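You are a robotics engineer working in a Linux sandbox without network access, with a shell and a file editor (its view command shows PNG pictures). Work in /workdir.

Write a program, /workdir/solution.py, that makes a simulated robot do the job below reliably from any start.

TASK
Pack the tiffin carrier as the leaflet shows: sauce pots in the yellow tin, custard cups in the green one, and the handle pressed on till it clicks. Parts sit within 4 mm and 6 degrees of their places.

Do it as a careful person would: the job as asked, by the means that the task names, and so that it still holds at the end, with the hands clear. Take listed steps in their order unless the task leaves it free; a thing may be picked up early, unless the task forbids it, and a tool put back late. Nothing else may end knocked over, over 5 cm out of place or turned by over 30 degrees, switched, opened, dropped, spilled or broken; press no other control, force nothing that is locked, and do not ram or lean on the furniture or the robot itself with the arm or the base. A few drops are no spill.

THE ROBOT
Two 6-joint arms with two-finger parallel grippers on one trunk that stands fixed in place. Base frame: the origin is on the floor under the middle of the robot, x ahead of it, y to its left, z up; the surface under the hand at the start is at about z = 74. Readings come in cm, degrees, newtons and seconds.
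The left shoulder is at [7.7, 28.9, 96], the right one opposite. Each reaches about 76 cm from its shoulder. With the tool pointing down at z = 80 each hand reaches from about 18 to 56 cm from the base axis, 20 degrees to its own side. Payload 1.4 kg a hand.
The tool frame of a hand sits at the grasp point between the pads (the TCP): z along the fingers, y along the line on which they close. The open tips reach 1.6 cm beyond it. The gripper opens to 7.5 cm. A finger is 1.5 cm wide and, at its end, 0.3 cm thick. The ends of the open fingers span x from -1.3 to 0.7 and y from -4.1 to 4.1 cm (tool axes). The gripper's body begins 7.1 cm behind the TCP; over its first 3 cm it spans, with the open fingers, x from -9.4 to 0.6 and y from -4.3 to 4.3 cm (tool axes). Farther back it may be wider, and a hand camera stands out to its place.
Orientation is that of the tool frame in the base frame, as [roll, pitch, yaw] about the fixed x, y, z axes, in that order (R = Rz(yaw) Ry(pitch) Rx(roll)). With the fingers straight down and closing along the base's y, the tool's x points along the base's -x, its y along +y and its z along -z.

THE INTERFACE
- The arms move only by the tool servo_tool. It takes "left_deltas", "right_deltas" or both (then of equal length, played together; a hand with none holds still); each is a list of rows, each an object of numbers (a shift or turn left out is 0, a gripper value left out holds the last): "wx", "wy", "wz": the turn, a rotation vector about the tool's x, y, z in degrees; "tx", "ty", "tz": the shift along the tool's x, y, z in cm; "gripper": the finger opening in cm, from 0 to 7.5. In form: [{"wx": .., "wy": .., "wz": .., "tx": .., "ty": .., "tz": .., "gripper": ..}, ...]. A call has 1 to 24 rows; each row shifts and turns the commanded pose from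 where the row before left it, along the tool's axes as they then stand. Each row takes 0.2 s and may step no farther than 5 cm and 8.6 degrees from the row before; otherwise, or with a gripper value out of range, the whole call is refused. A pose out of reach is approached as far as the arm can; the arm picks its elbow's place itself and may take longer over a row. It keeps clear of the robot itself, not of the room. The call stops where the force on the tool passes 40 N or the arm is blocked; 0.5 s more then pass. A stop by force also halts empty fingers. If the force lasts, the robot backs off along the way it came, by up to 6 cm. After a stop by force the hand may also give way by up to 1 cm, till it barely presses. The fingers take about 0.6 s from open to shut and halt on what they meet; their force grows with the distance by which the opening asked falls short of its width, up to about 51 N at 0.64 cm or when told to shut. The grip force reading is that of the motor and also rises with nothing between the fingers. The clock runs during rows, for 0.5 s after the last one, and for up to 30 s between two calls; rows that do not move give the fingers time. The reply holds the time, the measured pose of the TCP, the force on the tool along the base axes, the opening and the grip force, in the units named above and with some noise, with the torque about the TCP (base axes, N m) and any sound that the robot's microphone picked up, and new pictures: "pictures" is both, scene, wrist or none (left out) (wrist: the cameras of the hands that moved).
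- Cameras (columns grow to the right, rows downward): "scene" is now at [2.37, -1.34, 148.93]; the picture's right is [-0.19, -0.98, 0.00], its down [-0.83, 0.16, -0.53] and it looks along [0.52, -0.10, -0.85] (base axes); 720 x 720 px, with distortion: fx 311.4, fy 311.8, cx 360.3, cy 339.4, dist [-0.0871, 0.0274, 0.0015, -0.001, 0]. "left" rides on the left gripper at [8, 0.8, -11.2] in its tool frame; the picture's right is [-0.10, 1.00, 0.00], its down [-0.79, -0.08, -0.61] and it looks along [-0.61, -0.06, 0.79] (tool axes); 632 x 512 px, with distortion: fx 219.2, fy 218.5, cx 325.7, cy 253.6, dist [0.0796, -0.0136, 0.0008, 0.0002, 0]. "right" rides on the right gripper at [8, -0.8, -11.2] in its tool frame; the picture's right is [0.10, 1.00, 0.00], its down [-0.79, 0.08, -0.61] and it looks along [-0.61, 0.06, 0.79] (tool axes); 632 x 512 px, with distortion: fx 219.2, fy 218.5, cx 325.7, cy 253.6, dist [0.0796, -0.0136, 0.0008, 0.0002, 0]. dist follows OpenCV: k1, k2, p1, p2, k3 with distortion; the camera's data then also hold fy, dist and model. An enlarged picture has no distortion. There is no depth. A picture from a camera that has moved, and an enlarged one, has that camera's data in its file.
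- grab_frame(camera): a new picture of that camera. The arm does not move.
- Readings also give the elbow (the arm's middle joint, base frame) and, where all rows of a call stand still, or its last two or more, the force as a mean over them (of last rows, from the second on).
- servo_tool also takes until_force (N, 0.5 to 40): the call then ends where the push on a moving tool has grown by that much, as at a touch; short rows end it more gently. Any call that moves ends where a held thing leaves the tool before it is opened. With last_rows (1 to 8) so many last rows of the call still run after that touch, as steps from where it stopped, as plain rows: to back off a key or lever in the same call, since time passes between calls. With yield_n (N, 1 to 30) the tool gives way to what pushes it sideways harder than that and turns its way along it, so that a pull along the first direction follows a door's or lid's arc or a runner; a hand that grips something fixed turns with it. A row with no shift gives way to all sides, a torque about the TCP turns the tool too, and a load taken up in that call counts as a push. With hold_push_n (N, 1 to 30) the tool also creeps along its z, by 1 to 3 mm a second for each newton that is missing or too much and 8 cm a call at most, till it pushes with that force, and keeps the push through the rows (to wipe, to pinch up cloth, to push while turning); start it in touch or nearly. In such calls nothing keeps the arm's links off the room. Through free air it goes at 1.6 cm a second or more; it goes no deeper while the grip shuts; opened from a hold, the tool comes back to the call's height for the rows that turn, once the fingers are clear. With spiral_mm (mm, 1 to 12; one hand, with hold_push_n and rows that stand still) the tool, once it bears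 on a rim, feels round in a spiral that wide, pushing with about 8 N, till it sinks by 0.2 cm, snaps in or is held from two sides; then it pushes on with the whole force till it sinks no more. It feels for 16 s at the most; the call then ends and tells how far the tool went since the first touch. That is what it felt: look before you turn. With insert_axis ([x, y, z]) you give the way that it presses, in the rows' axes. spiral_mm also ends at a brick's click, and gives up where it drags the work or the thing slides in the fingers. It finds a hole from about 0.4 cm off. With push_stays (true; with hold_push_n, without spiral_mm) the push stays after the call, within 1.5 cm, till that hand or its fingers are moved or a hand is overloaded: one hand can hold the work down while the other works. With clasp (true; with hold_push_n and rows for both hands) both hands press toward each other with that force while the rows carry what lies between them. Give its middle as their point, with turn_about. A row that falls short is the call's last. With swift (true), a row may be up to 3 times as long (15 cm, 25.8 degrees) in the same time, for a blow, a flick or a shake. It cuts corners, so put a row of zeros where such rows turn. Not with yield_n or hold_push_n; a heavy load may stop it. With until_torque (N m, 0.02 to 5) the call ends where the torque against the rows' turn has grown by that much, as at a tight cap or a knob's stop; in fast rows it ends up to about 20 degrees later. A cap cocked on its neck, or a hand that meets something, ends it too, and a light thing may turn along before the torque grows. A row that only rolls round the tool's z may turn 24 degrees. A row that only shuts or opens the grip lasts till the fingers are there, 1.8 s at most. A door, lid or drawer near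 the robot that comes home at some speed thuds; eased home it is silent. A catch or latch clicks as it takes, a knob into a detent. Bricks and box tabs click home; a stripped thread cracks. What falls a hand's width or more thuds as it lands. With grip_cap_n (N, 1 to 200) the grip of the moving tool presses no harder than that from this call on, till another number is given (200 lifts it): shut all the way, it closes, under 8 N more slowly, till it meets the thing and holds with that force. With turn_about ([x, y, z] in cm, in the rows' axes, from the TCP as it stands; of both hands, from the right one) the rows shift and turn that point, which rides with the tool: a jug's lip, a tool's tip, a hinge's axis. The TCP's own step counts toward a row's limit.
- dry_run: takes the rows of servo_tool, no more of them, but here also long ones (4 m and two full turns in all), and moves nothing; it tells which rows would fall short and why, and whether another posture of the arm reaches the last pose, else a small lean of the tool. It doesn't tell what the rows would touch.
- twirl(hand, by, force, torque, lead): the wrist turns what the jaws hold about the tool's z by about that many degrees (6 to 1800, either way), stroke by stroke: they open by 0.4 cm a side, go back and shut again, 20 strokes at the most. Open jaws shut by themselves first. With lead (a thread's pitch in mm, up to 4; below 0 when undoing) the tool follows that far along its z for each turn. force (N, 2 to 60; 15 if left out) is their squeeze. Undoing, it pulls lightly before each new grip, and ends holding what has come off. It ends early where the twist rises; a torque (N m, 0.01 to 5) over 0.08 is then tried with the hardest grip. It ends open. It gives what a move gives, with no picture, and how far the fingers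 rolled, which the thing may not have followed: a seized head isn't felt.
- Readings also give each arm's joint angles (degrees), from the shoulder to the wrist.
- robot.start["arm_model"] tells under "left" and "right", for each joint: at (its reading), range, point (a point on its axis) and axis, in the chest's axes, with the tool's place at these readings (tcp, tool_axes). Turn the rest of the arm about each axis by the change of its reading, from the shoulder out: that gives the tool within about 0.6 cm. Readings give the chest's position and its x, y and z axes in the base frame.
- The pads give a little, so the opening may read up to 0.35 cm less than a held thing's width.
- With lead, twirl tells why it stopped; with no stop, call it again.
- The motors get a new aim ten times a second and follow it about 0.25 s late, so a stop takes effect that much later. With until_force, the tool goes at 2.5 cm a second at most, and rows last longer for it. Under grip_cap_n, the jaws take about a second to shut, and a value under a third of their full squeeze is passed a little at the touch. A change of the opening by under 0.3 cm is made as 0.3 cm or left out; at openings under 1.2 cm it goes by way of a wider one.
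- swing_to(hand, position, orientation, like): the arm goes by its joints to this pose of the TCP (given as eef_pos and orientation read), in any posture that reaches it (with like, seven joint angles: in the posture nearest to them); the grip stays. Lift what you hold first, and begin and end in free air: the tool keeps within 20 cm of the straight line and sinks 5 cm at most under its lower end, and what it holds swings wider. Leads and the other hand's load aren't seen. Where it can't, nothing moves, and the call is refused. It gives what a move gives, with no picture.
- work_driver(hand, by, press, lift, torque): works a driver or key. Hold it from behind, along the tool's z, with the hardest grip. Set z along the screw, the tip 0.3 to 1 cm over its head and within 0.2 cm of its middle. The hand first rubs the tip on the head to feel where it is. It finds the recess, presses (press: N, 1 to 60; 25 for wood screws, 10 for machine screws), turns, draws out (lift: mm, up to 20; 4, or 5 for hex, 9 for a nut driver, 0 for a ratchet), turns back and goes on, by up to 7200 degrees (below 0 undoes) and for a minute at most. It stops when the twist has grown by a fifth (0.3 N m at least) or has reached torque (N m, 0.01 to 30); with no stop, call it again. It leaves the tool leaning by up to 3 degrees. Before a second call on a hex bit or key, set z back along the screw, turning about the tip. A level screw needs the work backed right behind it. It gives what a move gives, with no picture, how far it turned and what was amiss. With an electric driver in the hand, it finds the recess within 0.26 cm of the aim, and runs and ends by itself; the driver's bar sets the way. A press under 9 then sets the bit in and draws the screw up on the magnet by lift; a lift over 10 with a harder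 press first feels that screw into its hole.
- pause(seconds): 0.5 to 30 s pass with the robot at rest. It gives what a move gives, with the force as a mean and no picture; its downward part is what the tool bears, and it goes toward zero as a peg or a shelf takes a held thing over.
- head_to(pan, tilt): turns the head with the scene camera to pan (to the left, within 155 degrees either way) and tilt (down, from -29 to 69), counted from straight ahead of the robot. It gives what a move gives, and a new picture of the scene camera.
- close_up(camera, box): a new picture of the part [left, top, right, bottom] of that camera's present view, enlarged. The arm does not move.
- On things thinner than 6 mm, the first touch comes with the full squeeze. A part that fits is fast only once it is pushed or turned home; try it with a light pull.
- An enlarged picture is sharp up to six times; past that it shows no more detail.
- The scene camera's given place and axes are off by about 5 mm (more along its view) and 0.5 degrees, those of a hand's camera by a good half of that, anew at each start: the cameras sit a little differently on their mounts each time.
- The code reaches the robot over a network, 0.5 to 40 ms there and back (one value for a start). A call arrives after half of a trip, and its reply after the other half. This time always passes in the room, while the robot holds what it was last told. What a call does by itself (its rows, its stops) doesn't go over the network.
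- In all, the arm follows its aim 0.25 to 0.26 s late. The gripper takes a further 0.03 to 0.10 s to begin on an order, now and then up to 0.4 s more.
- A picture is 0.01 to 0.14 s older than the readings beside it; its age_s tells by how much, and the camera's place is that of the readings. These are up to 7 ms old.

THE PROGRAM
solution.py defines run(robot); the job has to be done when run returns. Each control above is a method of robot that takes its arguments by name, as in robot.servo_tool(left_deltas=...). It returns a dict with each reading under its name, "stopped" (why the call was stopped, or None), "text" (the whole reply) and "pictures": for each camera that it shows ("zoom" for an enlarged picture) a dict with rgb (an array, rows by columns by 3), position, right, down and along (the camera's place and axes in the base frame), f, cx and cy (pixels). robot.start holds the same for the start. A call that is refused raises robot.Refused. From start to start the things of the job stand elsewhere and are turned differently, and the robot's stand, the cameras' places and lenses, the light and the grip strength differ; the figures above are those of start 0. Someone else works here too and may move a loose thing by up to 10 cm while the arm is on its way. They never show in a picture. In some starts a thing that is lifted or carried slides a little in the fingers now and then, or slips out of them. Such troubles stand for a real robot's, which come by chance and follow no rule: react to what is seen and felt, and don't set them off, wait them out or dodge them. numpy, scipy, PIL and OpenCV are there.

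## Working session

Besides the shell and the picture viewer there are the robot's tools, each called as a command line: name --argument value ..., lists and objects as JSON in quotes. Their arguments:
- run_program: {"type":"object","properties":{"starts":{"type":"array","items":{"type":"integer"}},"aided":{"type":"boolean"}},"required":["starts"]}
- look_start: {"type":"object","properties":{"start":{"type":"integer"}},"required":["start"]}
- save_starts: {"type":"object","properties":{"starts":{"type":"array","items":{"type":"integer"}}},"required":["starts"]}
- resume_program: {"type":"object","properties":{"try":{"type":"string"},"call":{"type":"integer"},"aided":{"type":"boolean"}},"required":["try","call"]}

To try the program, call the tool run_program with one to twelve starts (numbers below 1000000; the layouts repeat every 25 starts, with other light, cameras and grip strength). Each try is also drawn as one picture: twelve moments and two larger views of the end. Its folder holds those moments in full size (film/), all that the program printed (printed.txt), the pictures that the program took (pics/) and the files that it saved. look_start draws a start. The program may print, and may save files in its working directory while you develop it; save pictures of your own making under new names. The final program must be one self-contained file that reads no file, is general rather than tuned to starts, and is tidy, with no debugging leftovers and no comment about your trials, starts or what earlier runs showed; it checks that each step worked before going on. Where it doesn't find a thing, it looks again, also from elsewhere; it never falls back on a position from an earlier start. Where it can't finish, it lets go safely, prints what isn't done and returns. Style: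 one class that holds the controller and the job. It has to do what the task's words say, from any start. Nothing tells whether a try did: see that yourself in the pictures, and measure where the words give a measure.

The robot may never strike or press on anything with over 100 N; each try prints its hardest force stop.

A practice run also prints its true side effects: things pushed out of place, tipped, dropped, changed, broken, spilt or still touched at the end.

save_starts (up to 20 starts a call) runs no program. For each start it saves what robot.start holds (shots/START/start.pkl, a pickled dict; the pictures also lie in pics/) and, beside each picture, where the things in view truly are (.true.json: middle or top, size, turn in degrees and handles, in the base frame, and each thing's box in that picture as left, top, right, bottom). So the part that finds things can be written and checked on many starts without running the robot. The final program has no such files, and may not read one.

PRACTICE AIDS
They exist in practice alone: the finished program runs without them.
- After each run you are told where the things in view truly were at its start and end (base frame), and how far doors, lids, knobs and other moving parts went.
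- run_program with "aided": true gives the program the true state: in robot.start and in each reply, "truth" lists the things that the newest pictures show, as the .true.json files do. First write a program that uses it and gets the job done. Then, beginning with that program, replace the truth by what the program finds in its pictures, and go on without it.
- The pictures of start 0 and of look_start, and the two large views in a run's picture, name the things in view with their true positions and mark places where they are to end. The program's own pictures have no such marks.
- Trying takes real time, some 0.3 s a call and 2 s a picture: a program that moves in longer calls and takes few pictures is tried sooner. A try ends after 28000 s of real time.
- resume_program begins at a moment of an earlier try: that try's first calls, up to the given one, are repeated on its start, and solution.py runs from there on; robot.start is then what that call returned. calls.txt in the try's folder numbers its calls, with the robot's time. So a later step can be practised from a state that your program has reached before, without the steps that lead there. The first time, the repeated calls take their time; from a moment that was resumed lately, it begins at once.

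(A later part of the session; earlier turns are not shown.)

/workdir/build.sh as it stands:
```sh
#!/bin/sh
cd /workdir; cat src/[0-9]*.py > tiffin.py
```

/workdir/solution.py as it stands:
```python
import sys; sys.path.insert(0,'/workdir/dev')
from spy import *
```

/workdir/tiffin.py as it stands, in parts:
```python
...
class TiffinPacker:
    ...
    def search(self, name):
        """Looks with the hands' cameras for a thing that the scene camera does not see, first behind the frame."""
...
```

run_program --starts '[218,5013,215,209,5005,221]' --aided true

```text
start 218: the program ran to its end; ended at 569 s after 488 calls; force stops 0; side effects: none; picture: runs/052_start218/film.png
truly, at the start (base frame, cm): carrier frame middle [38.9, -1.1, 82.8], turned -33.0 degrees; blue tin middle [58.0, -1.5, 76.5], turned -86.0 degrees; yellow tin middle [62.5, 15.0, 76.5], turned -171.0 degrees; green tin middle [40.0, -20.1, 76.5], turned -25.0 degrees; sauce pot middle [42.3, 32.5, 75.4], turned -20.0 degrees; sauce pot middle [53.0, 39.9, 75.4], turned -8.0 degrees; custard cup middle [34.9, -36.2, 75.3], turned 43.0 degrees; custard cup middle [37.6, -55.8, 75.3], turned -116.0 degrees; cream lid middle [60.9, -22.6, 75.6], turned -130.0 degrees; carrier handle middle [57.1, -45.5, 75.6], turned 54.0 degrees; peg board middle [59.5, -39.1, 75.1], turned -115.0 degrees
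truly, at the end (base frame, cm): carrier frame middle [38.9, -1.2, 82.8], turned -33.0 degrees; blue tin middle [39.1, -1.2, 77.3], turned -33.0 degrees; yellow tin middle [39.1, -1.2, 81.8], turned 147.0 degrees; green tin middle [39.0, -1.3, 86.3], turned -33.0 degrees; sauce pot middle [36.8, 0.3, 81.4], turned -53.0 degrees; sauce pot middle [41.3, -2.8, 81.4], turned -72.0 degrees; custard cup middle [41.3, -2.7, 85.8], turned -154.0 degrees; cream lid middle [39.0, -1.3, 89.7], turned -103.0 degrees; carrier handle middle [38.9, -1.2, 93.2], turned 147.0 degrees
The tiffin carrier is packed.
packed 9

start 5013: the program ran to its end; ended at 742 s after 611 calls; force stops 0; side effects: none; picture: runs/052_start5013/film.png
truly, at the start (base frame, cm): carrier frame middle [32.7, -0.3, 82.8], turned 123.0 degrees; blue tin middle [29.9, 27.1, 76.5], turned -80.0 degrees; yellow tin middle [48.9, 27.5, 76.5], turned -115.0 degrees; green tin middle [33.2, -21.7, 76.5], turned -66.0 degrees; sauce pot middle [46.2, 46.8, 75.4], turned 32.0 degrees; sauce pot middle [30.7, 43.0, 75.4], turned -62.0 degrees; custard cup middle [52.1, -41.9, 75.3], turned 14.0 degrees; custard cup middle [62.7, -35.3, 75.3], turned -17.0 degrees; cream lid middle [51.1, -3.4, 75.6], turned -34.0 degrees; carrier handle middle [42.7, -40.7, 74.9], turned 46.0 degrees; peg board middle [52.0, -26.0, 75.1], turned -90.0 degrees; leaflet middle [75.3, 9.8, 87.3], turned -91.0 degrees
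truly, at the end (base frame, cm): carrier frame middle [36.3, 0.2, 82.8], turned 135.0 degrees; blue tin middle [36.4, 0.3, 77.3], turned -45.0 degrees; yellow tin middle [36.4, 0.3, 81.8], turned 135.0 degrees; green tin middle [36.4, 0.2, 86.3], turned -45.0 degrees; sauce pot middle [34.5, 2.1, 81.4], turned -45.0 degrees; sauce pot middle [38.3, -1.7, 81.4], turned -8.0 degrees; custard cup middle [34.5, 2.0, 85.8], turned -92.0 degrees; custard cup middle [38.2, -1.8, 85.8], turned 133.0 degrees; cream lid middle [36.5, 0.2, 89.7], turned -20.0 degrees; carrier handle middle [36.3, 0.2, 93.2], turned 134.0 degrees
The tiffin carrier is packed.
packed 9

start 215: the program ran to its end; ended at 823 s after 674 calls; force stops 0; side effects: none; picture: runs/052_start215/film.png
truly, at the start (base frame, cm): carrier frame middle [35.0, -2.5, 82.8], turned 85.0 degrees; blue tin middle [39.2, 20.2, 76.5], turned -96.0 degrees; yellow tin middle [61.5, 39.0, 76.5], turned -114.0 degrees; green tin middle [38.0, -21.4, 76.5], turned 163.0 degrees; sauce pot middle [57.9, 15.5, 75.4], turned -118.0 degrees; sauce pot middle [59.0, 4.6, 75.4], turned 123.0 degrees; custard cup middle [53.7, -51.3, 75.4], turned -67.0 degrees; custard cup middle [31.7, -38.2, 75.3], turned -105.0 degrees; cream lid middle [55.2, -21.9, 75.6], turned -12.0 degrees; carrier handle middle [58.4, -42.7, 74.9], turned -144.0 degrees; peg board middle [50.1, -38.5, 75.1], turned -64.0 degrees
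truly, at the end (base frame, cm): carrier frame middle [37.9, -1.5, 82.8], turned 132.0 degrees; blue tin middle [38.1, -1.5, 77.3], turned -49.0 degrees; yellow tin middle [38.1, -1.5, 81.8], turned 132.0 degrees; green tin middle [38.0, -1.5, 86.3], turned 132.0 degrees; sauce pot middle [36.3, 0.6, 81.4], turned 135.0 degrees; cream lid middle [38.1, -1.6, 89.7], turned 14.0 degrees; carrier handle middle [37.9, -1.5, 93.2], turned 131.0 degrees; peg board middle [50.1, -38.5, 75.1], turned -64.0 degrees
The tiffin carrier is packed.
packed 9

start 209: the program ran to its end; ended at 743 s after 581 calls; force stops 0; side effects: none; picture: runs/052_start209/film.png
truly, at the start (base frame, cm): carrier frame middle [41.7, -13.8, 82.8], turned 150.0 degrees; blue tin middle [33.4, 7.6, 76.5], turned -9.0 degrees; yellow tin middle [50.6, 6.0, 76.5], turned -93.0 degrees; green tin middle [33.1, -34.5, 76.5], turned 83.0 degrees; sauce pot middle [33.2, 22.3, 75.4], turned 123.0 degrees; sauce pot middle [43.1, 19.4, 75.4], turned 161.0 degrees; custard cup middle [35.9, -61.9, 75.3], turned -74.0 degrees; custard cup middle [27.1, -48.1, 75.3], turned 168.0 degrees; cream lid middle [47.4, -33.0, 75.6], turned -80.0 degrees; carrier handle middle [63.2, -41.1, 75.3], turned -80.0 degrees; peg board middle [54.1, -48.1, 75.1], turned -90.0 degrees
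truly, at the end (base frame, cm): carrier frame middle [44.9, -11.0, 82.8], turned 116.0 degrees; blue tin middle [44.9, -11.1, 77.3], turned -64.0 degrees; yellow tin middle [44.9, -11.1, 81.8], turned -64.0 degrees; green tin middle [44.9, -11.2, 86.3], turned 116.0 degrees; sauce pot middle [46.0, -13.4, 81.4], turned 172.0 degrees; sauce pot middle [43.8, -8.7, 81.4], turned 7.0 degrees; cream lid middle [44.8, -11.1, 89.7], turned -54.0 degrees; carrier handle middle [44.9, -11.0, 93.2], turned 116.0 degrees
The tiffin carrier is packed.
packed 9

start 5005: the program ran to its end; ended at 643 s after 521 calls; force stops 0; side effects: none; picture: runs/052_start5005/film.png
truly, at the start (base frame, cm): carrier frame middle [37.6, -11.2, 82.8], turned 82.0 degrees; blue tin middle [38.6, 17.0, 76.5], turned -101.0 degrees; yellow tin middle [56.0, 5.0, 76.5], turned 118.0 degrees; green tin middle [36.8, -31.1, 76.5], turned -126.0 degrees; sauce pot middle [31.7, 34.0, 75.4], turned 178.0 degrees; sauce pot middle [50.3, 21.4, 75.4], turned -131.0 degrees; custard cup middle [54.9, -13.1, 75.3], turned -73.0 degrees; custard cup middle [31.4, -51.2, 75.3], turned -122.0 degrees; cream lid middle [54.9, -25.5, 75.6], turned 80.0 degrees; carrier handle middle [53.3, -48.8, 74.9], turned 177.0 degrees; peg board middle [57.0, -36.0, 75.1], turned -90.0 degrees
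truly, at the end (base frame, cm): carrier frame middle [42.3, -9.1, 82.8], turned 121.0 degrees; blue tin middle [42.2, -9.1, 77.3], turned -59.0 degrees; yellow tin middle [42.3, -9.1, 81.8], turned 121.0 degrees; green tin middle [42.2, -9.1, 86.3], turned -59.0 degrees; sauce pot middle [43.6, -11.5, 81.4], turned -120.0 degrees; cream lid middle [42.3, -9.0, 89.7], turned 111.0 degrees; carrier handle middle [42.3, -9.1, 93.2], turned 121.0 degrees
The tiffin carrier is packed.
packed 9

start 221: the program ran to its end; ended at 681 s after 559 calls; force stops 0; side effects: none; picture: runs/052_start221/film.png
truly, at the start (base frame, cm): carrier frame middle [38.0, -4.2, 82.8], turned 158.0 degrees; blue tin middle [39.8, 21.0, 76.5], turned 108.0 degrees; yellow tin middle [58.6, 17.1, 76.5], turned -91.0 degrees; green tin middle [59.6, -2.3, 76.5], turned -171.0 degrees; sauce pot middle [67.1, 34.8, 75.4], turned 44.0 degrees; sauce pot middle [44.7, 37.3, 75.4], turned 170.0 degrees; custard cup middle [33.8, -44.4, 75.3], turned 63.0 degrees; custard cup middle [42.8, -32.4, 75.3], turned -120.0 degrees; cream lid middle [50.5, -52.1, 75.6], turned 132.0 degrees; carrier handle middle [39.5, -13.7, 74.9], turned -23.0 degrees; peg board middle [57.0, -36.0, 75.1], turned -90.0 degrees
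truly, at the end (base frame, cm): carrier frame middle [38.0, -1.0, 82.8], turned 131.0 degrees; blue tin middle [38.0, -1.0, 77.3], turned 131.0 degrees; yellow tin middle [38.0, -1.0, 81.8], turned -48.0 degrees; green tin middle [38.1, -1.0, 86.3], turned 131.0 degrees; sauce pot middle [39.7, -3.1, 81.4], turned -35.0 degrees; sauce pot middle [36.2, 1.0, 81.4], turned 106.0 degrees; cream lid middle [38.0, -1.1, 89.7], turned -157.0 degrees; carrier handle middle [38.0, -1.0, 93.2], turned 131.0 degrees
The tiffin carrier is packed.
packed 9
```

```bash
cd /workdir; ./sm 052; python3 - <<'E'
import re,glob,numpy as np
for d in sorted(glob.glob('runs/052_*')):
    out=[]
    for l in open(d+'/log.txt'):
        m=re.search(r' (NOT PACKED|PACKED) (.*?) \[(.*?)\] lean (\S+) true (.*)',l)
        if m and m[5].strip() not in('','[]'):
            e=np.array(m[3].split(),float);tr=eval(m[5]);g=min((np.array(x[0]) for x in tr),key=lambda x:np.linalg.norm(x[:2]-e[:2]))
            nom=np.array([2.65*np.sign(g[0]),0]) if m[2][-3:] in('pot','cup') else 0
            out.append('%s%s %.0f/%.0f'%(m[2][0]+m[2].split()[-1][0],'!' if 'NOT' in m[1] else '',100*np.linalg.norm(e[:2]-nom),100*np.linalg.norm(g[:2]-nom)))
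    print(d[-9:],' '.join(out))
E
```

```text
== runs/052_start209 14 plans 581   743s  The tiffin carrier is packed.
164   210s TROUBLE the left arm was stopped: stopped in row 24 (left hand): the held thing left the tool; the commanded pose is now the measured one
353   435s TROUBLE the right arm was stopped: stopped in row 16 (right hand): the held thing left the tool; the commanded pose is now the measured one
   TEXT heard: snap
== runs/052_start215 14 plans 674   823s  The tiffin carrier is packed.
197   226s NOT PACKED first pot [ 3.03 -0.03  5.99] lean 2.6 true [([-3.05, 0.05, 7.4], 0)]
277   326s TROUBLE the second pot has slid too far in the fingers
402   483s TROUBLE the right arm was stopped: stopped in row 7 (right hand): the held thing left the tool; the commanded pose is now the measured one
566   683s TROUBLE the right arm was stopped: stopped in row 7 (right hand): the held thing left the tool; the commanded pose is now the measured one
   TEXT heard: snap
== runs/052_start218 10 plans 488   569s  The tiffin carrier is packed.
   TEXT heard: snap
== runs/052_start221 11 plans 559   680s  The tiffin carrier is packed.
198   230s TROUBLE the first pot has slid too far in the fingers
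   TEXT heard: snap
== runs/052_start5005 12 plans 521   643s  The tiffin carrier is packed.
   TEXT heard: snap
== runs/052_start5013 13 plans 611   742s  The tiffin carrier is packed.
215   226s TROUBLE the first pot does not lie in the fingers as it should
   TEXT heard: snap
_start209 bt 4/10 yt 4/10 yt 4/10 fp 9/2 fp 9/2 fp 8/2 sp 2/10 gt 14/20 gt 14/20 gt 14/20 fc 14/20 fc 14/20 sc 9/13 ll 12/14 hh 6/0 hh 3/0
_start215 bt 12/20 yt 21/10 fp! 568/40 fp 531/4 fp 531/8 fp 7/22 sp 12/8 gt 12/14 gt 12/14 fc 553/26 fc 24/18 sc 18/18 ll 29/22 ll 29/22 hh 5/10 hh 3/0
_start218 bt 14/20 yt 16/20 fp 524/13 fp 12/23 sp 25/13 gt 12/14 fc 547/19 fc 17/13 sc 8/19 ll 11/14 ll 11/14 hh 5/9 hh 4/0
_start221 bt 7/11 yt 15/20 yt 15/20 fp 10/12 fp 8/4 sp 11/12 gt 11/11 fc 21/26 fc 21/26 sc 3/6 ll 14/14 hh 5/0 hh 4/0
start5005 bt 10/10 yt 6/10 yt 5/10 fp 537/11 fp 537/11 fp 9/2 sp 7/11 gt 7/15 fc 523/7 fc 10/7 sc 5/7 ll 8/10 hh 6/0 hh 4/0
start5013 bt 16/20 yt 15/22 yt 16/14 fp 533/14 fp 533/14 fp 9/16 sp 9/14 gt 13/14 gt 13/14 fc 542/20 fc 12/17 sc 12/20 ll 27/30 hh 5/0 hh 6/0
```

```bash
cd /workdir; python3 - <<'E'
import re,glob,numpy as np
np.set_printoptions(precision=2,suppress=True)
R=[]
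for d in sorted(glob.glob('runs/0[45]*')):
    try: L=open(d+'/log.txt').read()
    except: continue
    g=re.findall(r's PACKED green tin \[(.*?)\] lean \S+ true (.*)',L);l=re.findall(r's PACKED lid \[(.*?)\] lean \S+ true (.*)',L)
    if g and l:
        G=np.array(g[-1][0].split(),float)[:2];Ld=np.array(l[-1][0].split(),float)[:2]
        try: T=np.array(eval(l[-1][1])[0][0][:2])
        except: T=np.array([np.nan]*2)
        R.append([*G,*Ld,*T])
R=np.array(R);print(len(R))
print('green',R[:,:2].mean(0),R[:,:2].std(0));D=R[:,2:4]-R[:,:2];print('lid-green',D.mean(0),D.std(0),np.sort(np.linalg.norm(D,axis=1))[-10:])
print('lid-frame',np.sort(np.linalg.norm(R[:,2:4],axis=1))[-10:]);n=np.linalg.norm(R[:,4:],axis=1);print('true',np.sort(n[~np.isnan(n)])[-12:])
print('along green offset',np.mean((D*R[:,:2]).sum(1)/np.linalg.norm(R[:,:2],axis=1).clip(.01)))
E
```

```text
44
green [-0.01 -0.01] [0.07 0.07]
lid-green [-0.    0.01] [0.08 0.1 ] [0.16 0.16 0.16 0.16 0.17 0.17 0.17 0.17 0.17 0.28]
lid-frame [0.22 0.24 0.25 0.26 0.26 0.27 0.28 0.28 0.29 0.29]
true [0.22 0.22 0.22 0.22 0.22 0.22 0.22 0.22 0.22 0.22 0.28 0.3 ]
along green offset 0.013262004410688538
```

```bash
cd /workdir; ./build.sh; cp tiffin.py solution.py; cp tiffin.py dev/solution_053.py; md5sum solution.py; sed -n 90,150p src/4_motion.py; sed -n 200,306p src/4_motion.py; python3 -m pyflakes solution.py 2>&1 | head; grep -n "open(\|truth\|pickle\|import " solution.py; grep -n "#" solution.py | grep -v "# ---"
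```

```text
5cab9ccbd3814b43e88d12060d30d601  solution.py
            if norm(step[:3]) > 4.5 or norm(step[3:]) > 8:
                todo.insert(0, (last + todo[0]) / 2)
                continue
            rows.append(dict(zip(("tx", "ty", "tz", "wx", "wy", "wz"), step.tolist())))
            last = todo.pop(0)
            if len(rows) == 24 or not todo:
                self.servo(hand, rows, **options)
                arm["aim"], rows = last, []

    def follow(self, hand, path, **options):
        """Takes the joint readings along a path, leading each joint by what its friction holds back."""
        arm, aims = self.arms[hand], []
        reached = self.read_joints(hand)
        lead = np.clip(arm["aim"] - reached, -8, 8)
        for target in path:
            turning = (target - reached) * arm["way"] < -0.06
            arm["way"] = np.where(turning, -arm["way"], arm["way"])
            lead = lead + turning * arm["way"] * arm["friction"] * dead_band(target)
            reached = np.where((target - reached) * arm["way"] > 0, target, reached)
            aims.append(np.clip(reached + lead, JOINT_MIN - [5, 5, 10, 0, 5, 0], JOINT_MAX))
        self.aim(hand, aims, **options)

    def line(self, hand, start, end, step=1.0):
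        """The joint path along a straight line between two tool poses; None where it leaves the arm's reach."""
        whole = change(start, end)
        count = max(1, math.ceil(max(norm(whole[:3]), norm(whole[3:]) / 3) / step))
        path = [self.joints(hand, changed(start, whole * k / count)) for k in range(1, count + 1)]
        return None if any(q is None for q in path) else path

    def go_straight(self, hand, end, step=1.0, **options):
        path = self.line(hand, self.tool(hand), end, step)
        if path is None:
            raise RuntimeError(f"the {hand} arm cannot reach its aim")
        self.follow(hand, path, **options)

    def push(self, hand, rest, point, force):
        """Sets the aim so far beyond the rest aim that the soft joints press a point of the tool with a force."""
        lead = np.degrees(self.jacobian(hand, point)[:3].T @ force) / STIFFNESS
        self.aim(hand, np.linspace(self.arms[hand]["aim"], rest + lead, 4)[1:])

    def nudge(self, hand, rest, jacobian):
        """Makes a small correction with those joints whose sticking spoils it least, and learns their friction."""
        arm, before = self.arms[hand], self.read_joints(hand)
        steps = [np.linalg.pinv(jacobian * used) @ rest for used in itertools.product((0, 1), repeat=6)]

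        def spoilt(step):
            slip = STICK_SLIP * (abs(step) > 1e-6) * np.where(step * arm["way"] < 0, 1.6, 1) + 0.1 * abs(step)
            return norm(rest - jacobian @ step) ** 2 + norm(jacobian * slip) ** 2

        step, way = min(steps[1:], key=spoilt), arm["way"]
        self.follow(hand, [before + step])
        short = (before + step - self.read_joints(hand)) * arm["way"] * (way != arm["way"])
        arm["friction"] = np.clip(arm["friction"] + 0.6 * short / dead_band(before), 0.4, 1.6)

    def mouth(self):
        """The height, on the held part, at which it first meets its place."""
        return LUG_BOTTOM if self.held["name"] in TINS else 0.0

    def settle(self, hand, end, tolerance):
        """Corrects the tool's pose until it, or the part it holds, is within the tolerance."""
        point = apply(self.held["hold"], Z * self.mouth()) if self.held else np.zeros(3)
        return self.bodies[key]

    @staticmethod
    def clearance(hand, body, tool, cloud):
        return min(gap(body, tool, cloud), motor_gap(hand, tool, cloud))

    def room_gaps(self, body, tool):
        """A body's gaps to the table and to the wall beside the table."""
        low = apply(tool, body["corners"]).min(0)
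        return low[2] - self.table, low[1] - (self.edges["right"] - 3)

    def own_gap(self, hand, q):
        """A hand's gap, at these joint readings, to the plate that carries the arms and to its own arm's column."""
        corners = self.body(hand, 4.0)["corners"]
        x, y, z = apply(forward(hand, q), corners[corners[:, 2] > -14]).T
        column = np.hypot(x - shoulder(hand)[0], y - shoulder(hand)[1]) - COLUMN_RADIUS
        return min(np.maximum(x - PLATE_FRONT, z - PLATE_TOP).min(), column.min())

    def sweep(self, hand, a, b):
        """A path between two sets of joint readings that keeps a held part upright; None if there is none."""
        start, end = self.tool(hand, a), self.tool(hand, b)
        count = math.ceil(max(norm(start[:3, 3] - end[:3, 3]) / 2, abs(b - a).max() / 5, 1))
        path = []
        for share in (1 - np.cos(np.arange(1, count + 1) * np.pi / count)) / 2:
            q = a + share * (b - a)
            if self.held and self.held["name"] != "handle":
                tool = self.tool(hand, q)
                up = unit((1 - share) * start[2, :3] + share * end[2, :3])
                q = self.joints(hand, changed(tool, np.r_[0, 0, 0, np.degrees(np.cross(tool[:3, :3] @ up, Z))]))
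                if q is None:
                    return None
            path.append(q)
        return path

    def lift(self, hand, tool, height):
        """The joint path up from a tool pose, drawn in where the reach demands it; None if there is none."""
        inward = unit((shoulder(hand) - tool[:3, 3]) * [1, 1, 0])
        for back in (0, 3, 6, 10, 15):
            top = shift(height * Z + back * inward) @ tool
            if self.joints(hand, shift(-inward) @ top) is not None:
                return self.line(hand, tool, top, 1.5)
        return None

    def route(self, hand, end, margin, detours):
        """The path to joint readings that best keeps the margin: up, across and down; None if there is none."""
        start, cloud = self.read_joints(hand), self.cloud()
        pieces = hand_pieces(hand, self.arms[hand]["opening"])
        if self.held:
            pieces += [apply(self.held["hold"], piece) for piece in self.model(self.held["name"])["pieces"]]
        body = body_of(pieces)

        def room(q):
            tool = self.tool(hand, q)
            return min(self.clearance(hand, body, tool, cloud), *self.room_gaps(body, tool))

        tightest = min(room(start), room(end), 1.0) - 0.5

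        def price(path):
            total = 0.0 if path else math.inf
            for q in path or ():
                clear = room(q)
                if clear < tightest:
                    return math.inf
                total += 10 * max(margin - clear, 0) ** 3 + 10 * max(2 - self.own_gap(hand, q), 0) ** 3
                total += (max(q[2] - 140, 0) / 5) ** 2
            return total

        def ways_out(q):
            for height in (0, 4, 8, 13, 19):
                up = self.lift(hand, self.tool(hand, q), height) if height else [q]
                cost = height + price(up)
                if cost == math.inf:
                    continue
                yield cost, up
                top = self.tool(hand, up[-1])
                for aside in detours:
                    onward = self.line(hand, top, shift(aside) @ top, 1.5)
                    if onward:
                        yield cost + norm(aside) + price(onward), up + onward

        least, best = math.inf, None
        pairs = sorted(itertools.product(ways_out(start), ways_out(end)), key=lambda pair: pair[0][0] + pair[1][0])
        for (up_cost, up), (down_cost, down) in pairs[:300]:
            if up_cost + down_cost >= least:
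                break
            across = self.sweep(hand, up[-1], down[-1])
            cost = up_cost + down_cost + price(across)
            if cost < least:
                least, best = cost, up + across + down[-2::-1] + [end]
        return best

    def travel(self, hand, tool, margin=2.5):
        end = self.joints(hand, tool)
        for detours in () if end is None else ((), hoops(12, (0, 7), count=6)):
            path = self.route(hand, end, margin, detours)
            if path:
                self.follow(hand, path)
                return
        raise RuntimeError(f"the {hand} arm has no clear way")

    def park(self, hand):
        """Takes an empty hand out of the scene camera's sight; there an aim that has come adrift shows and is reset."""
        if abs(self.read_joints(hand) - PARKED).max() > 5:
            self.travel(hand, self.tool(hand, PARKED))
        if abs(self.arms[hand]["aim"] - self.read_joints(hand)).max() > 2.5:
            self.arms[hand]["aim"] = self.read_joints(hand)

python3.13: No module named pyflakes
7:import contextlib
8:import itertools
9:import math
11:import cv2
12:import numpy as np
13:from numpy.linalg import inv, norm
14:from scipy.spatial import ConvexHull
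15:from scipy.spatial.transform import Rotation
25:STIFFNESS = np.array([120.0, 120.0, 110.0, 20.0, 20.0, 17.0])  # N cm for a degree
27:STRETCHED = 55.0  # under this elbow angle, small moves grow rough
33:HANDLE_WEIGHT = 1.2  # N
41:CELL = 0.15  # of the view from above
152:# An edge sample is a row of: point (3), tangent (3), radius of the rod whose outline it is, contrast
153:# (-1: brighter inside, 1: darker inside, 0: either) and where it shows (1: near side, -1: far side, 0: both).
1387:                del self.places[name]  # its pose may have been misread, so it is looked for afresh
1627:            elif name == "handle":  # rid of the weight, a narrowly opened hand would spring up and lift it off again
1759:        if self.packed and "green tin" not in self.packed:  # later, too little of the rods shows
```

run_program --starts '[7000,7002,7004,7006,7008,7010,7012,7014,7016,7018,7020,7022]'

```text
start 7000: the program ran to its end; ended at 681 s after 574 calls; force stops 0; side effects: none; picture: runs/053_start7000/film.png
truly, at the start (base frame, cm): carrier frame middle [52.9, -10.4, 82.8], turned -91.0 degrees; blue tin middle [37.3, 4.7, 76.5], turned -93.0 degrees; yellow tin middle [58.4, 9.3, 76.5], turned -112.0 degrees; green tin middle [34.0, -17.1, 76.5], turned 77.0 degrees; sauce pot middle [39.2, 32.4, 75.4], turned -88.0 degrees; sauce pot middle [45.0, 22.3, 75.4], turned 9.0 degrees; custard cup middle [50.7, -58.1, 75.3], turned 162.0 degrees; custard cup middle [42.5, -50.2, 75.3], turned -115.0 degrees; cream lid middle [55.1, -27.2, 75.6], turned 86.0 degrees; carrier handle middle [37.6, -40.8, 74.9], turned 148.0 degrees; peg board middle [57.0, -41.0, 75.1], turned -90.0 degrees
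truly, at the end (base frame, cm): carrier frame middle [48.0, -12.5, 82.8], turned -72.0 degrees; blue tin middle [47.8, -12.4, 77.3], turned -72.0 degrees; yellow tin middle [47.9, -12.5, 81.8], turned -72.0 degrees; green tin middle [48.0, -12.5, 86.3], turned 108.0 degrees; sauce pot middle [47.1, -10.0, 81.4], turned 80.0 degrees; sauce pot middle [48.8, -15.1, 81.4], turned 13.0 degrees; custard cup middle [47.2, -10.0, 85.8], turned -120.0 degrees; cream lid middle [48.1, -12.6, 89.7], turned 104.0 degrees; carrier handle middle [48.0, -12.5, 93.2], turned 108.0 degrees
The tiffin carrier is packed.

start 7002: the program ran to its end; ended at 947 s after 699 calls; force stops 0; side effects: none; picture: runs/053_start7002/film.png
truly, at the start (base frame, cm): carrier frame middle [50.9, -11.9, 82.8], turned -46.0 degrees; blue tin middle [32.2, 11.8, 76.5], turned -122.0 degrees; yellow tin middle [52.2, 5.8, 76.5], turned 4.0 degrees; green tin middle [28.2, -28.2, 76.5], turned 94.0 degrees; sauce pot middle [61.0, 24.3, 75.4], turned 120.0 degrees; sauce pot middle [39.9, 32.1, 75.4], turned 17.0 degrees; custard cup middle [41.6, -27.4, 75.3], turned -70.0 degrees; custard cup middle [27.0, -49.9, 75.3], turned 171.0 degrees; cream lid middle [54.7, -31.3, 75.6], turned -168.0 degrees; carrier handle middle [54.3, -49.5, 75.2], turned 159.0 degrees; peg board middle [45.7, -45.0, 75.1], turned -69.0 degrees
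truly, at the end (base frame, cm): carrier frame middle [46.2, -13.4, 82.8], turned -68.0 degrees; blue tin middle [46.4, -13.4, 77.3], turned -68.0 degrees; yellow tin middle [46.3, -13.4, 81.8], turned 112.0 degrees; green tin middle [46.3, -13.5, 86.3], turned 112.0 degrees; sauce pot middle [47.2, -15.7, 81.4], turned 20.0 degrees; custard cup middle [45.3, -10.9, 85.8], turned -124.0 degrees; cream lid middle [46.4, -13.6, 89.7], turned -146.0 degrees; carrier handle middle [46.2, -13.4, 93.2], turned 112.0 degrees; peg board middle [45.7, -45.0, 75.1], turned -69.0 degrees
Trouble: the right arm was stopped: stopped in row 15 (right hand): the held thing left the tool; the commanded pose is now the measured one
Trouble: the right arm was stopped: row 1 (row 1: the arm would meet the robot's body; short by 0.6 cm and 0.0 degrees)
Trouble: the second cup is not where it was
Trouble: the second cup lies too askew in the fingers to be put in its place
The tiffin carrier is packed.

start 7004: the program ran to its end; ended at 805 s after 593 calls; force stops 0; side effects: none; picture: runs/053_start7004/film.png
truly, at the start (base frame, cm): carrier frame middle [46.9, -10.3, 82.8], turned -89.0 degrees; blue tin middle [37.0, 9.6, 76.5], turned 168.0 degrees; yellow tin middle [31.2, -10.1, 76.5], turned 78.0 degrees; green tin middle [39.0, -29.0, 76.5], turned -90.0 degrees; sauce pot middle [54.9, 8.6, 75.4], turned -6.0 degrees; sauce pot middle [51.4, 20.6, 75.4], turned -91.0 degrees; custard cup middle [33.6, -42.6, 75.3], turned 132.0 degrees; custard cup middle [35.3, -50.8, 75.3], turned -77.0 degrees; cream lid middle [62.8, -10.5, 75.6], turned -23.0 degrees; carrier handle middle [61.2, -37.5, 75.7], turned -45.0 degrees; peg board middle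 [60.8, -43.3, 75.1], turned -114.0 degrees
truly, at the end (base frame, cm): carrier frame middle [45.6, -11.3, 82.8], turned -64.0 degrees; blue tin middle [45.6, -11.4, 77.3], turned 116.0 degrees; yellow tin middle [45.6, -11.3, 81.8], turned 116.0 degrees; green tin middle [45.7, -11.4, 86.3], turned -64.0 degrees; sauce pot middle [44.5, -9.0, 81.4], turned -143.0 degrees; cream lid middle [45.7, -11.5, 89.7], turned -27.0 degrees; carrier handle middle [45.6, -11.3, 93.2], turned 116.0 degrees
Trouble: the left arm was stopped: stopped in row 8 (left hand): the held thing left the tool; the commanded pose is now the measured one
The tiffin carrier is packed.

start 7006: the program ran to its end; ended at 925 s after 727 calls; force stops 0; side effects: none; picture: runs/053_start7006/film.png
truly, at the start (base frame, cm): carrier frame middle [42.2, -13.6, 82.8], turned -8.0 degrees; blue tin middle [41.0, 1.5, 76.5], turned 0.0 degrees; yellow tin middle [46.5, 20.5, 76.5], turned 82.0 degrees; green tin middle [37.4, -38.0, 76.5], turned -45.0 degrees; sauce pot middle [35.2, 19.9, 75.4], turned -103.0 degrees; sauce pot middle [54.9, -0.1, 75.4], turned 14.0 degrees; custard cup middle [65.6, -54.3, 75.3], turned -115.0 degrees; custard cup middle [60.4, -28.2, 75.3], turned -12.0 degrees; cream lid middle [61.9, -14.2, 75.6], turned 127.0 degrees; carrier handle middle [42.9, -60.8, 74.9], turned -154.0 degrees; peg board middle [57.0, -46.0, 75.1], turned -90.0 degrees
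truly, at the end (base frame, cm): carrier frame middle [46.8, -14.8, 82.8], turned -69.0 degrees; blue tin middle [46.9, -14.7, 77.3], turned 110.0 degrees; yellow tin middle [46.8, -14.8, 81.8], turned -70.0 degrees; green tin middle [46.8, -14.9, 86.3], turned -70.0 degrees; sauce pot middle [47.7, -17.2, 81.4], turned -83.0 degrees; sauce pot middle [45.9, -12.3, 81.4], turned -84.0 degrees; custard cup middle [47.7, -17.2, 85.8], turned 9.0 degrees; custard cup middle [45.9, -12.3, 85.8], turned 37.0 degrees; cream lid middle [46.7, -14.7, 89.7], turned 117.0 degrees; carrier handle middle [46.8, -14.8, 93.2], turned 111.0 degrees
Trouble: the frame is not where it was
The tiffin carrier is packed.

start 7008: the program ran to its end; ended at 697 s after 589 calls; force stops 0; side effects: none; picture: runs/053_start7008/film.png
truly, at the start (base frame, cm): carrier frame middle [37.1, -10.0, 82.8], turned -11.0 degrees; blue tin middle [40.0, 11.0, 76.5], turned -45.0 degrees; yellow tin middle [61.6, 14.6, 76.5], turned 58.0 degrees; green tin middle [41.3, -29.8, 76.5], turned 1.0 degrees; sauce pot middle [56.0, 33.1, 75.4], turned 138.0 degrees; sauce pot middle [42.1, 42.6, 75.4], turned -150.0 degrees; custard cup middle [54.9, -50.6, 75.3], turned 121.0 degrees; custard cup middle [33.1, -57.2, 75.3], turned -53.0 degrees; cream lid middle [59.0, -6.6, 75.6], turned 73.0 degrees; carrier handle middle [58.3, -36.9, 76.1], turned -59.0 degrees; peg board middle [59.5, -32.8, 75.1], turned -57.0 degrees
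truly, at the end (base frame, cm): carrier frame middle [41.3, -4.6, 82.8], turned -57.0 degrees; blue tin middle [41.4, -4.7, 77.3], turned -57.0 degrees; yellow tin middle [41.3, -4.6, 81.8], turned -57.0 degrees; green tin middle [41.3, -4.5, 86.3], turned 124.0 degrees; sauce pot middle [39.8, -2.3, 81.4], turned 138.0 degrees; custard cup middle [39.8, -2.4, 85.8], turned -159.0 degrees; cream lid middle [41.3, -4.7, 89.7], turned 76.0 degrees; carrier handle middle [41.3, -4.6, 93.2], turned 123.0 degrees
Trouble: the frame is not where it was
The tiffin carrier is packed.

start 7010: the program ran to its end; ended at 676 s after 531 calls; force stops 0; side effects: none; picture: runs/053_start7010/film.png
truly, at the start (base frame, cm): carrier frame middle [38.3, 0.5, 82.8], turned 1.0 degrees; blue tin middle [32.8, 24.9, 76.5], turned 15.0 degrees; yellow tin middle [53.6, 37.2, 76.5], turned 76.0 degrees; green tin middle [33.3, -27.0, 76.5], turned 178.0 degrees; sauce pot middle [29.1, 10.6, 75.4], turned 179.0 degrees; sauce pot middle [52.3, 0.5, 75.4], turned 172.0 degrees; custard cup middle [39.8, -10.0, 75.3], turned 97.0 degrees; custard cup middle [28.1, -52.0, 75.3], turned 151.0 degrees; cream lid middle [48.8, -42.0, 75.6], turned -77.0 degrees; carrier handle middle [56.5, -22.1, 75.8], turned 36.0 degrees; peg board middle [52.8, -26.3, 75.1], turned -117.0 degrees
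truly, at the end (base frame, cm): carrier frame middle [37.8, 0.1, 82.8], turned -46.0 degrees; blue tin middle [37.9, 0.1, 77.3], turned -46.0 degrees; yellow tin middle [37.8, 0.1, 81.8], turned -46.0 degrees; green tin middle [37.8, 0.0, 86.3], turned 134.0 degrees; sauce pot middle [39.6, -1.8, 81.4], turned -122.0 degrees; sauce pot middle [35.9, 2.2, 81.4], turned 156.0 degrees; custard cup middle [36.2, 1.9, 85.8], turned 96.0 degrees; cream lid middle [37.8, 0.2, 89.7], turned -18.0 degrees; carrier handle middle [37.8, 0.1, 93.2], turned 134.0 degrees
The tiffin carrier is packed.

start 7012: the program ran to its end; ended at 674 s after 557 calls; force stops 0; side effects: none; picture: runs/053_start7012/film.png
truly, at the start (base frame, cm): carrier frame middle [44.8, -3.4, 82.8], turned -158.0 degrees; blue tin middle [37.7, 31.6, 76.5], turned -72.0 degrees; yellow tin middle [36.6, 13.8, 76.5], turned 179.0 degrees; green tin middle [44.1, -41.5, 76.5], turned -91.0 degrees; sauce pot middle [56.5, 14.5, 75.4], turned -168.0 degrees; sauce pot middle [64.2, 34.1, 75.4], turned 143.0 degrees; custard cup middle [51.9, -18.7, 75.3], turned -154.0 degrees; custard cup middle [35.5, -21.0, 75.3], turned -153.0 degrees; cream lid middle [63.1, -17.5, 75.6], turned 174.0 degrees; carrier handle middle [63.1, -42.1, 75.9], turned -142.0 degrees
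truly, at the end (base frame, cm): carrier frame middle [43.0, -5.2, 82.8], turned 126.0 degrees; blue tin middle [43.1, -5.4, 77.3], turned -55.0 degrees; yellow tin middle [43.1, -5.3, 81.8], turned -54.0 degrees; green tin middle [43.0, -5.3, 86.3], turned -55.0 degrees; sauce pot middle [41.5, -3.1, 81.4], turned 47.0 degrees; sauce pot middle [44.6, -7.5, 81.4], turned 88.0 degrees; custard cup middle [41.4, -3.1, 85.8], turned -116.0 degrees; cream lid middle [43.1, -5.3, 89.7], turned -166.0 degrees; carrier handle middle [43.0, -5.2, 93.2], turned 126.0 degrees
Trouble: the right arm was stopped: row 1 (row 1: the arm can't take that pose from this posture; short by 0.0 cm and 3.0 degrees)
The tiffin carrier is packed.

start 7014: the program ran to its end; ended at 785 s after 661 calls; force stops 0; side effects: none; picture: runs/053_start7014/film.png
truly, at the start (base frame, cm): carrier frame middle [56.0, -6.4, 82.8], turned -104.0 degrees; blue tin middle [39.9, 0.9, 76.5], turned -86.0 degrees; yellow tin middle [26.9, 23.6, 76.5], turned -18.0 degrees; green tin middle [33.7, -24.5, 76.5], turned 128.0 degrees; sauce pot middle [42.3, 31.5, 75.4], turned -61.0 degrees; sauce pot middle [48.1, 17.5, 75.4], turned -118.0 degrees; custard cup middle [60.2, -25.7, 75.3], turned -4.0 degrees; custard cup middle [28.5, -41.8, 75.3], turned -153.0 degrees; cream lid middle [49.9, -35.4, 75.6], turned -91.0 degrees; carrier handle middle [39.6, -57.8, 74.9], turned 90.0 degrees; peg board middle [52.0, -46.0, 75.1], turned -90.0 degrees
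truly, at the end (base frame, cm): carrier frame middle [46.5, -15.7, 82.8], turned -70.0 degrees; blue tin middle [46.5, -15.6, 77.3], turned -70.0 degrees; yellow tin middle [46.4, -15.7, 81.8], turned -70.0 degrees; green tin middle [46.5, -15.8, 86.3], turned 110.0 degrees; sauce pot middle [47.4, -18.4, 81.4], turned -67.0 degrees; sauce pot middle [45.5, -13.2, 81.4], turned 78.0 degrees; custard cup middle [45.5, -13.3, 85.8], turned -89.0 degrees; cream lid middle [46.5, -15.7, 89.7], turned -71.0 degrees; carrier handle middle [46.5, -15.7, 93.2], turned 110.0 degrees; peg board middle [52.0, -46.0, 75.1], turned -90.0 degrees
Trouble: the right arm was stopped: stopped in row 6 (right hand): the held thing left the tool; the commanded pose is now the measured one
Trouble: the left arm was stopped: stopped in row 24 (left hand): the held thing left the tool; the commanded pose is now the measured one
The tiffin carrier is packed.

start 7016: the program ran to its end; ended at 744 s after 629 calls; force stops 0; side effects: none; picture: runs/053_start7016/film.png
truly, at the start (base frame, cm): carrier frame middle [37.1, -17.1, 82.8], turned 8.0 degrees; blue tin middle [41.9, 9.2, 76.5], turned -90.0 degrees; yellow tin middle [57.5, 7.3, 76.5], turned -86.0 degrees; green tin middle [38.5, -34.2, 76.5], turned -98.0 degrees; sauce pot middle [34.3, 23.5, 75.4], turned 154.0 degrees; sauce pot middle [46.6, 25.2, 75.4], turned 32.0 degrees; custard cup middle [35.6, -52.6, 75.3], turned -128.0 degrees; custard cup middle [47.2, -62.5, 75.3], turned 142.0 degrees; cream lid middle [57.5, -22.0, 75.6], turned -111.0 degrees; carrier handle middle [54.8, -46.2, 74.9], turned -62.0 degrees; copper cooler middle [37.0, 75.6, 79.1], turned -90.0 degrees
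truly, at the end (base frame, cm): carrier frame middle [44.7, -13.3, 82.8], turned -65.0 degrees; blue tin middle [44.9, -13.3, 77.3], turned -65.0 degrees; yellow tin middle [44.8, -13.3, 81.8], turned -65.0 degrees; green tin middle [44.7, -13.2, 86.3], turned -65.0 degrees; sauce pot middle [43.6, -10.9, 81.4], turned -47.0 degrees; sauce pot middle [46.0, -15.8, 81.4], turned -3.0 degrees; cream lid middle [44.7, -13.4, 89.7], turned -102.0 degrees; carrier handle middle [44.7, -13.3, 93.2], turned 114.0 degrees
Trouble: the right arm was stopped: row 1 (row 1: the arm can't take that pose from this posture; short by 0.0 cm and 3.0 degrees)
Trouble: the blue tin is not where it was
The tiffin carrier is packed.

start 7018: the program ran to its end; ended at 672 s after 552 calls; force stops 0; side effects: none; picture: runs/053_start7018/film.png
truly, at the start (base frame, cm): carrier frame middle [38.9, -1.1, 82.8], turned -33.0 degrees; blue tin middle [58.0, -1.5, 76.5], turned -86.0 degrees; yellow tin middle [62.5, 15.0, 76.5], turned -171.0 degrees; green tin middle [40.0, -20.1, 76.5], turned -25.0 degrees; sauce pot middle [42.3, 32.5, 75.4], turned -20.0 degrees; sauce pot middle [53.0, 39.9, 75.4], turned -8.0 degrees; custard cup middle [34.9, -36.2, 75.3], turned 43.0 degrees; custard cup middle [37.6, -55.8, 75.3], turned -116.0 degrees; cream lid middle [60.9, -22.6, 75.6], turned -130.0 degrees; carrier handle middle [57.1, -45.5, 75.6], turned 54.0 degrees; peg board middle [59.5, -39.1, 75.1], turned -115.0 degrees
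truly, at the end (base frame, cm): carrier frame middle [38.9, -1.2, 82.8], turned -33.0 degrees; blue tin middle [39.0, -1.1, 77.3], turned -33.0 degrees; yellow tin middle [38.9, -1.1, 81.8], turned 147.0 degrees; green tin middle [39.0, -1.1, 86.3], turned -33.0 degrees; sauce pot middle [36.8, 0.1, 81.4], turned -54.0 degrees; sauce pot middle [41.1, -2.6, 81.4], turned -57.0 degrees; custard cup middle [41.3, -2.6, 85.8], turned -157.0 degrees; custard cup middle [36.6, 0.3, 85.8], turned -104.0 degrees; cream lid middle [39.0, -1.2, 89.7], turned -89.0 degrees; carrier handle middle [38.9, -1.2, 93.2], turned 148.0 degrees
The tiffin carrier is packed.

start 7020: the program ran to its end; ended at 711 s after 594 calls; force stops 0; side effects: none; picture: runs/053_start7020/film.png
truly, at the start (base frame, cm): carrier frame middle [55.5, -9.1, 82.8], turned -175.0 degrees; blue tin middle [36.1, 5.0, 76.5], turned -4.0 degrees; yellow tin middle [58.6, 11.3, 76.5], turned 172.0 degrees; green tin middle [40.5, -26.2, 76.5], turned 93.0 degrees; sauce pot middle [39.0, 20.9, 75.4], turned -98.0 degrees; sauce pot middle [57.1, 26.8, 75.4], turned -49.0 degrees; custard cup middle [35.8, -12.8, 75.3], turned 92.0 degrees; custard cup middle [45.9, -57.1, 75.3], turned -73.0 degrees; cream lid middle [57.8, -24.6, 75.6], turned -94.0 degrees; carrier handle middle [56.7, -39.9, 76.1], turned 171.0 degrees
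truly, at the end (base frame, cm): carrier frame middle [46.7, -12.2, 82.8], turned 122.0 degrees; blue tin middle [46.9, -12.2, 77.3], turned -59.0 degrees; yellow tin middle [46.9, -12.2, 81.8], turned 121.0 degrees; green tin middle [46.9, -12.1, 86.3], turned 122.0 degrees; sauce pot middle [45.4, -9.9, 81.4], turned 84.0 degrees; custard cup middle [48.1, -14.4, 85.8], turned 93.0 degrees; cream lid middle [46.9, -12.1, 89.7], turned -77.0 degrees; carrier handle middle [46.7, -12.2, 93.2], turned 121.0 degrees
The tiffin carrier is packed.

start 7022: the program ran to its end; ended at 677 s after 569 calls; force stops 0; side effects: none; picture: runs/053_start7022/film.png
truly, at the start (base frame, cm): carrier frame middle [52.5, 1.4, 82.8], turned 29.0 degrees; blue tin middle [31.3, 26.7, 76.5], turned 8.0 degrees; yellow tin middle [62.7, 39.8, 76.5], turned 123.0 degrees; green tin middle [32.5, -6.3, 76.5], turned -82.0 degrees; sauce pot middle [36.5, 7.8, 75.4], turned -2.0 degrees; sauce pot middle [48.6, 25.8, 75.4], turned -20.0 degrees; custard cup middle [38.9, -36.3, 75.3], turned -112.0 degrees; custard cup middle [37.4, -19.5, 75.3], turned -134.0 degrees; cream lid middle [48.7, -20.2, 75.6], turned 180.0 degrees; carrier handle middle [51.6, -40.6, 75.6], turned -43.0 degrees; peg board middle [52.6, -34.9, 75.1], turned -78.0 degrees
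truly, at the end (base frame, cm): carrier frame middle [45.9, -4.9, 82.8], turned 122.0 degrees; blue tin middle [46.0, -4.9, 77.3], turned -58.0 degrees; yellow tin middle [45.9, -4.9, 81.8], turned 122.0 degrees; green tin middle [45.9, -4.8, 86.3], turned -58.0 degrees; sauce pot middle [47.4, -6.9, 81.4], turned 76.0 degrees; sauce pot middle [44.5, -2.6, 81.4], turned 177.0 degrees; custard cup middle [44.5, -2.4, 85.8], turned -155.0 degrees; custard cup middle [47.4, -6.9, 85.8], turned -13.0 degrees; cream lid middle [45.9, -4.9, 89.7], turned -164.0 degrees; carrier handle middle [45.9, -4.9, 93.2], turned 122.0 degrees
Trouble: the left arm cannot reach its aim
The tiffin carrier is packed.
```

```bash
cd /workdir; python3 dev/filled.py runs/053_start*; python3 -c "
import cv2;print(cv2.imread('/tmp/m.png').shape)"; cat dev/filled.py
```

```text
(840, 1890, 3)
"""For each run: the last picture with the pots open, the last with the cups open, and the end."""
import glob,json,cv2,sys,numpy as np
sys.path.insert(0,'/workdir/dev')
from seats import groups
cells=[]
for d in sys.argv[1:]:
    ims=[cv2.imread(g[-1][1].replace('.json','.png')) for g in groups(d)[2:]]
    def mid(im): h,w=im.shape[:2];return cv2.cvtColor(im[h//4:h*3//5,w//3:w*2//3],cv2.COLOR_BGR2HSV).astype(int)
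    red=[(((m[...,0]<5)|(m[...,0]>175))&(m[...,1]>130)&(m[...,2]>130)).mean() for m in map(mid,ims)]
    k=max(i for i,r in enumerate(red) if r>0.03)
    knob=[((m[...,2]>190)&(m[...,1]<110)).mean() for m in map(mid,ims)]
    lid=min(i for i,r in enumerate(knob) if i>k+2 and r>0.52)
    row=[]
    for im in (ims[k],ims[lid-1],ims[-1]):
        c=cv2.resize(im,(210,210),interpolation=cv2.INTER_AREA);row.append(c)
    c=np.hstack(row);cv2.putText(c,d.split('start')[1],(2,205),0,.6,(0,255,255),2);cells.append(c)
while len(cells)%3: cells.append(0*cells[0])
cv2.imwrite('/tmp/m.png',np.vstack([np.hstack(cells[i:i+3]) for i in range(0,len(cells),3)]))
```

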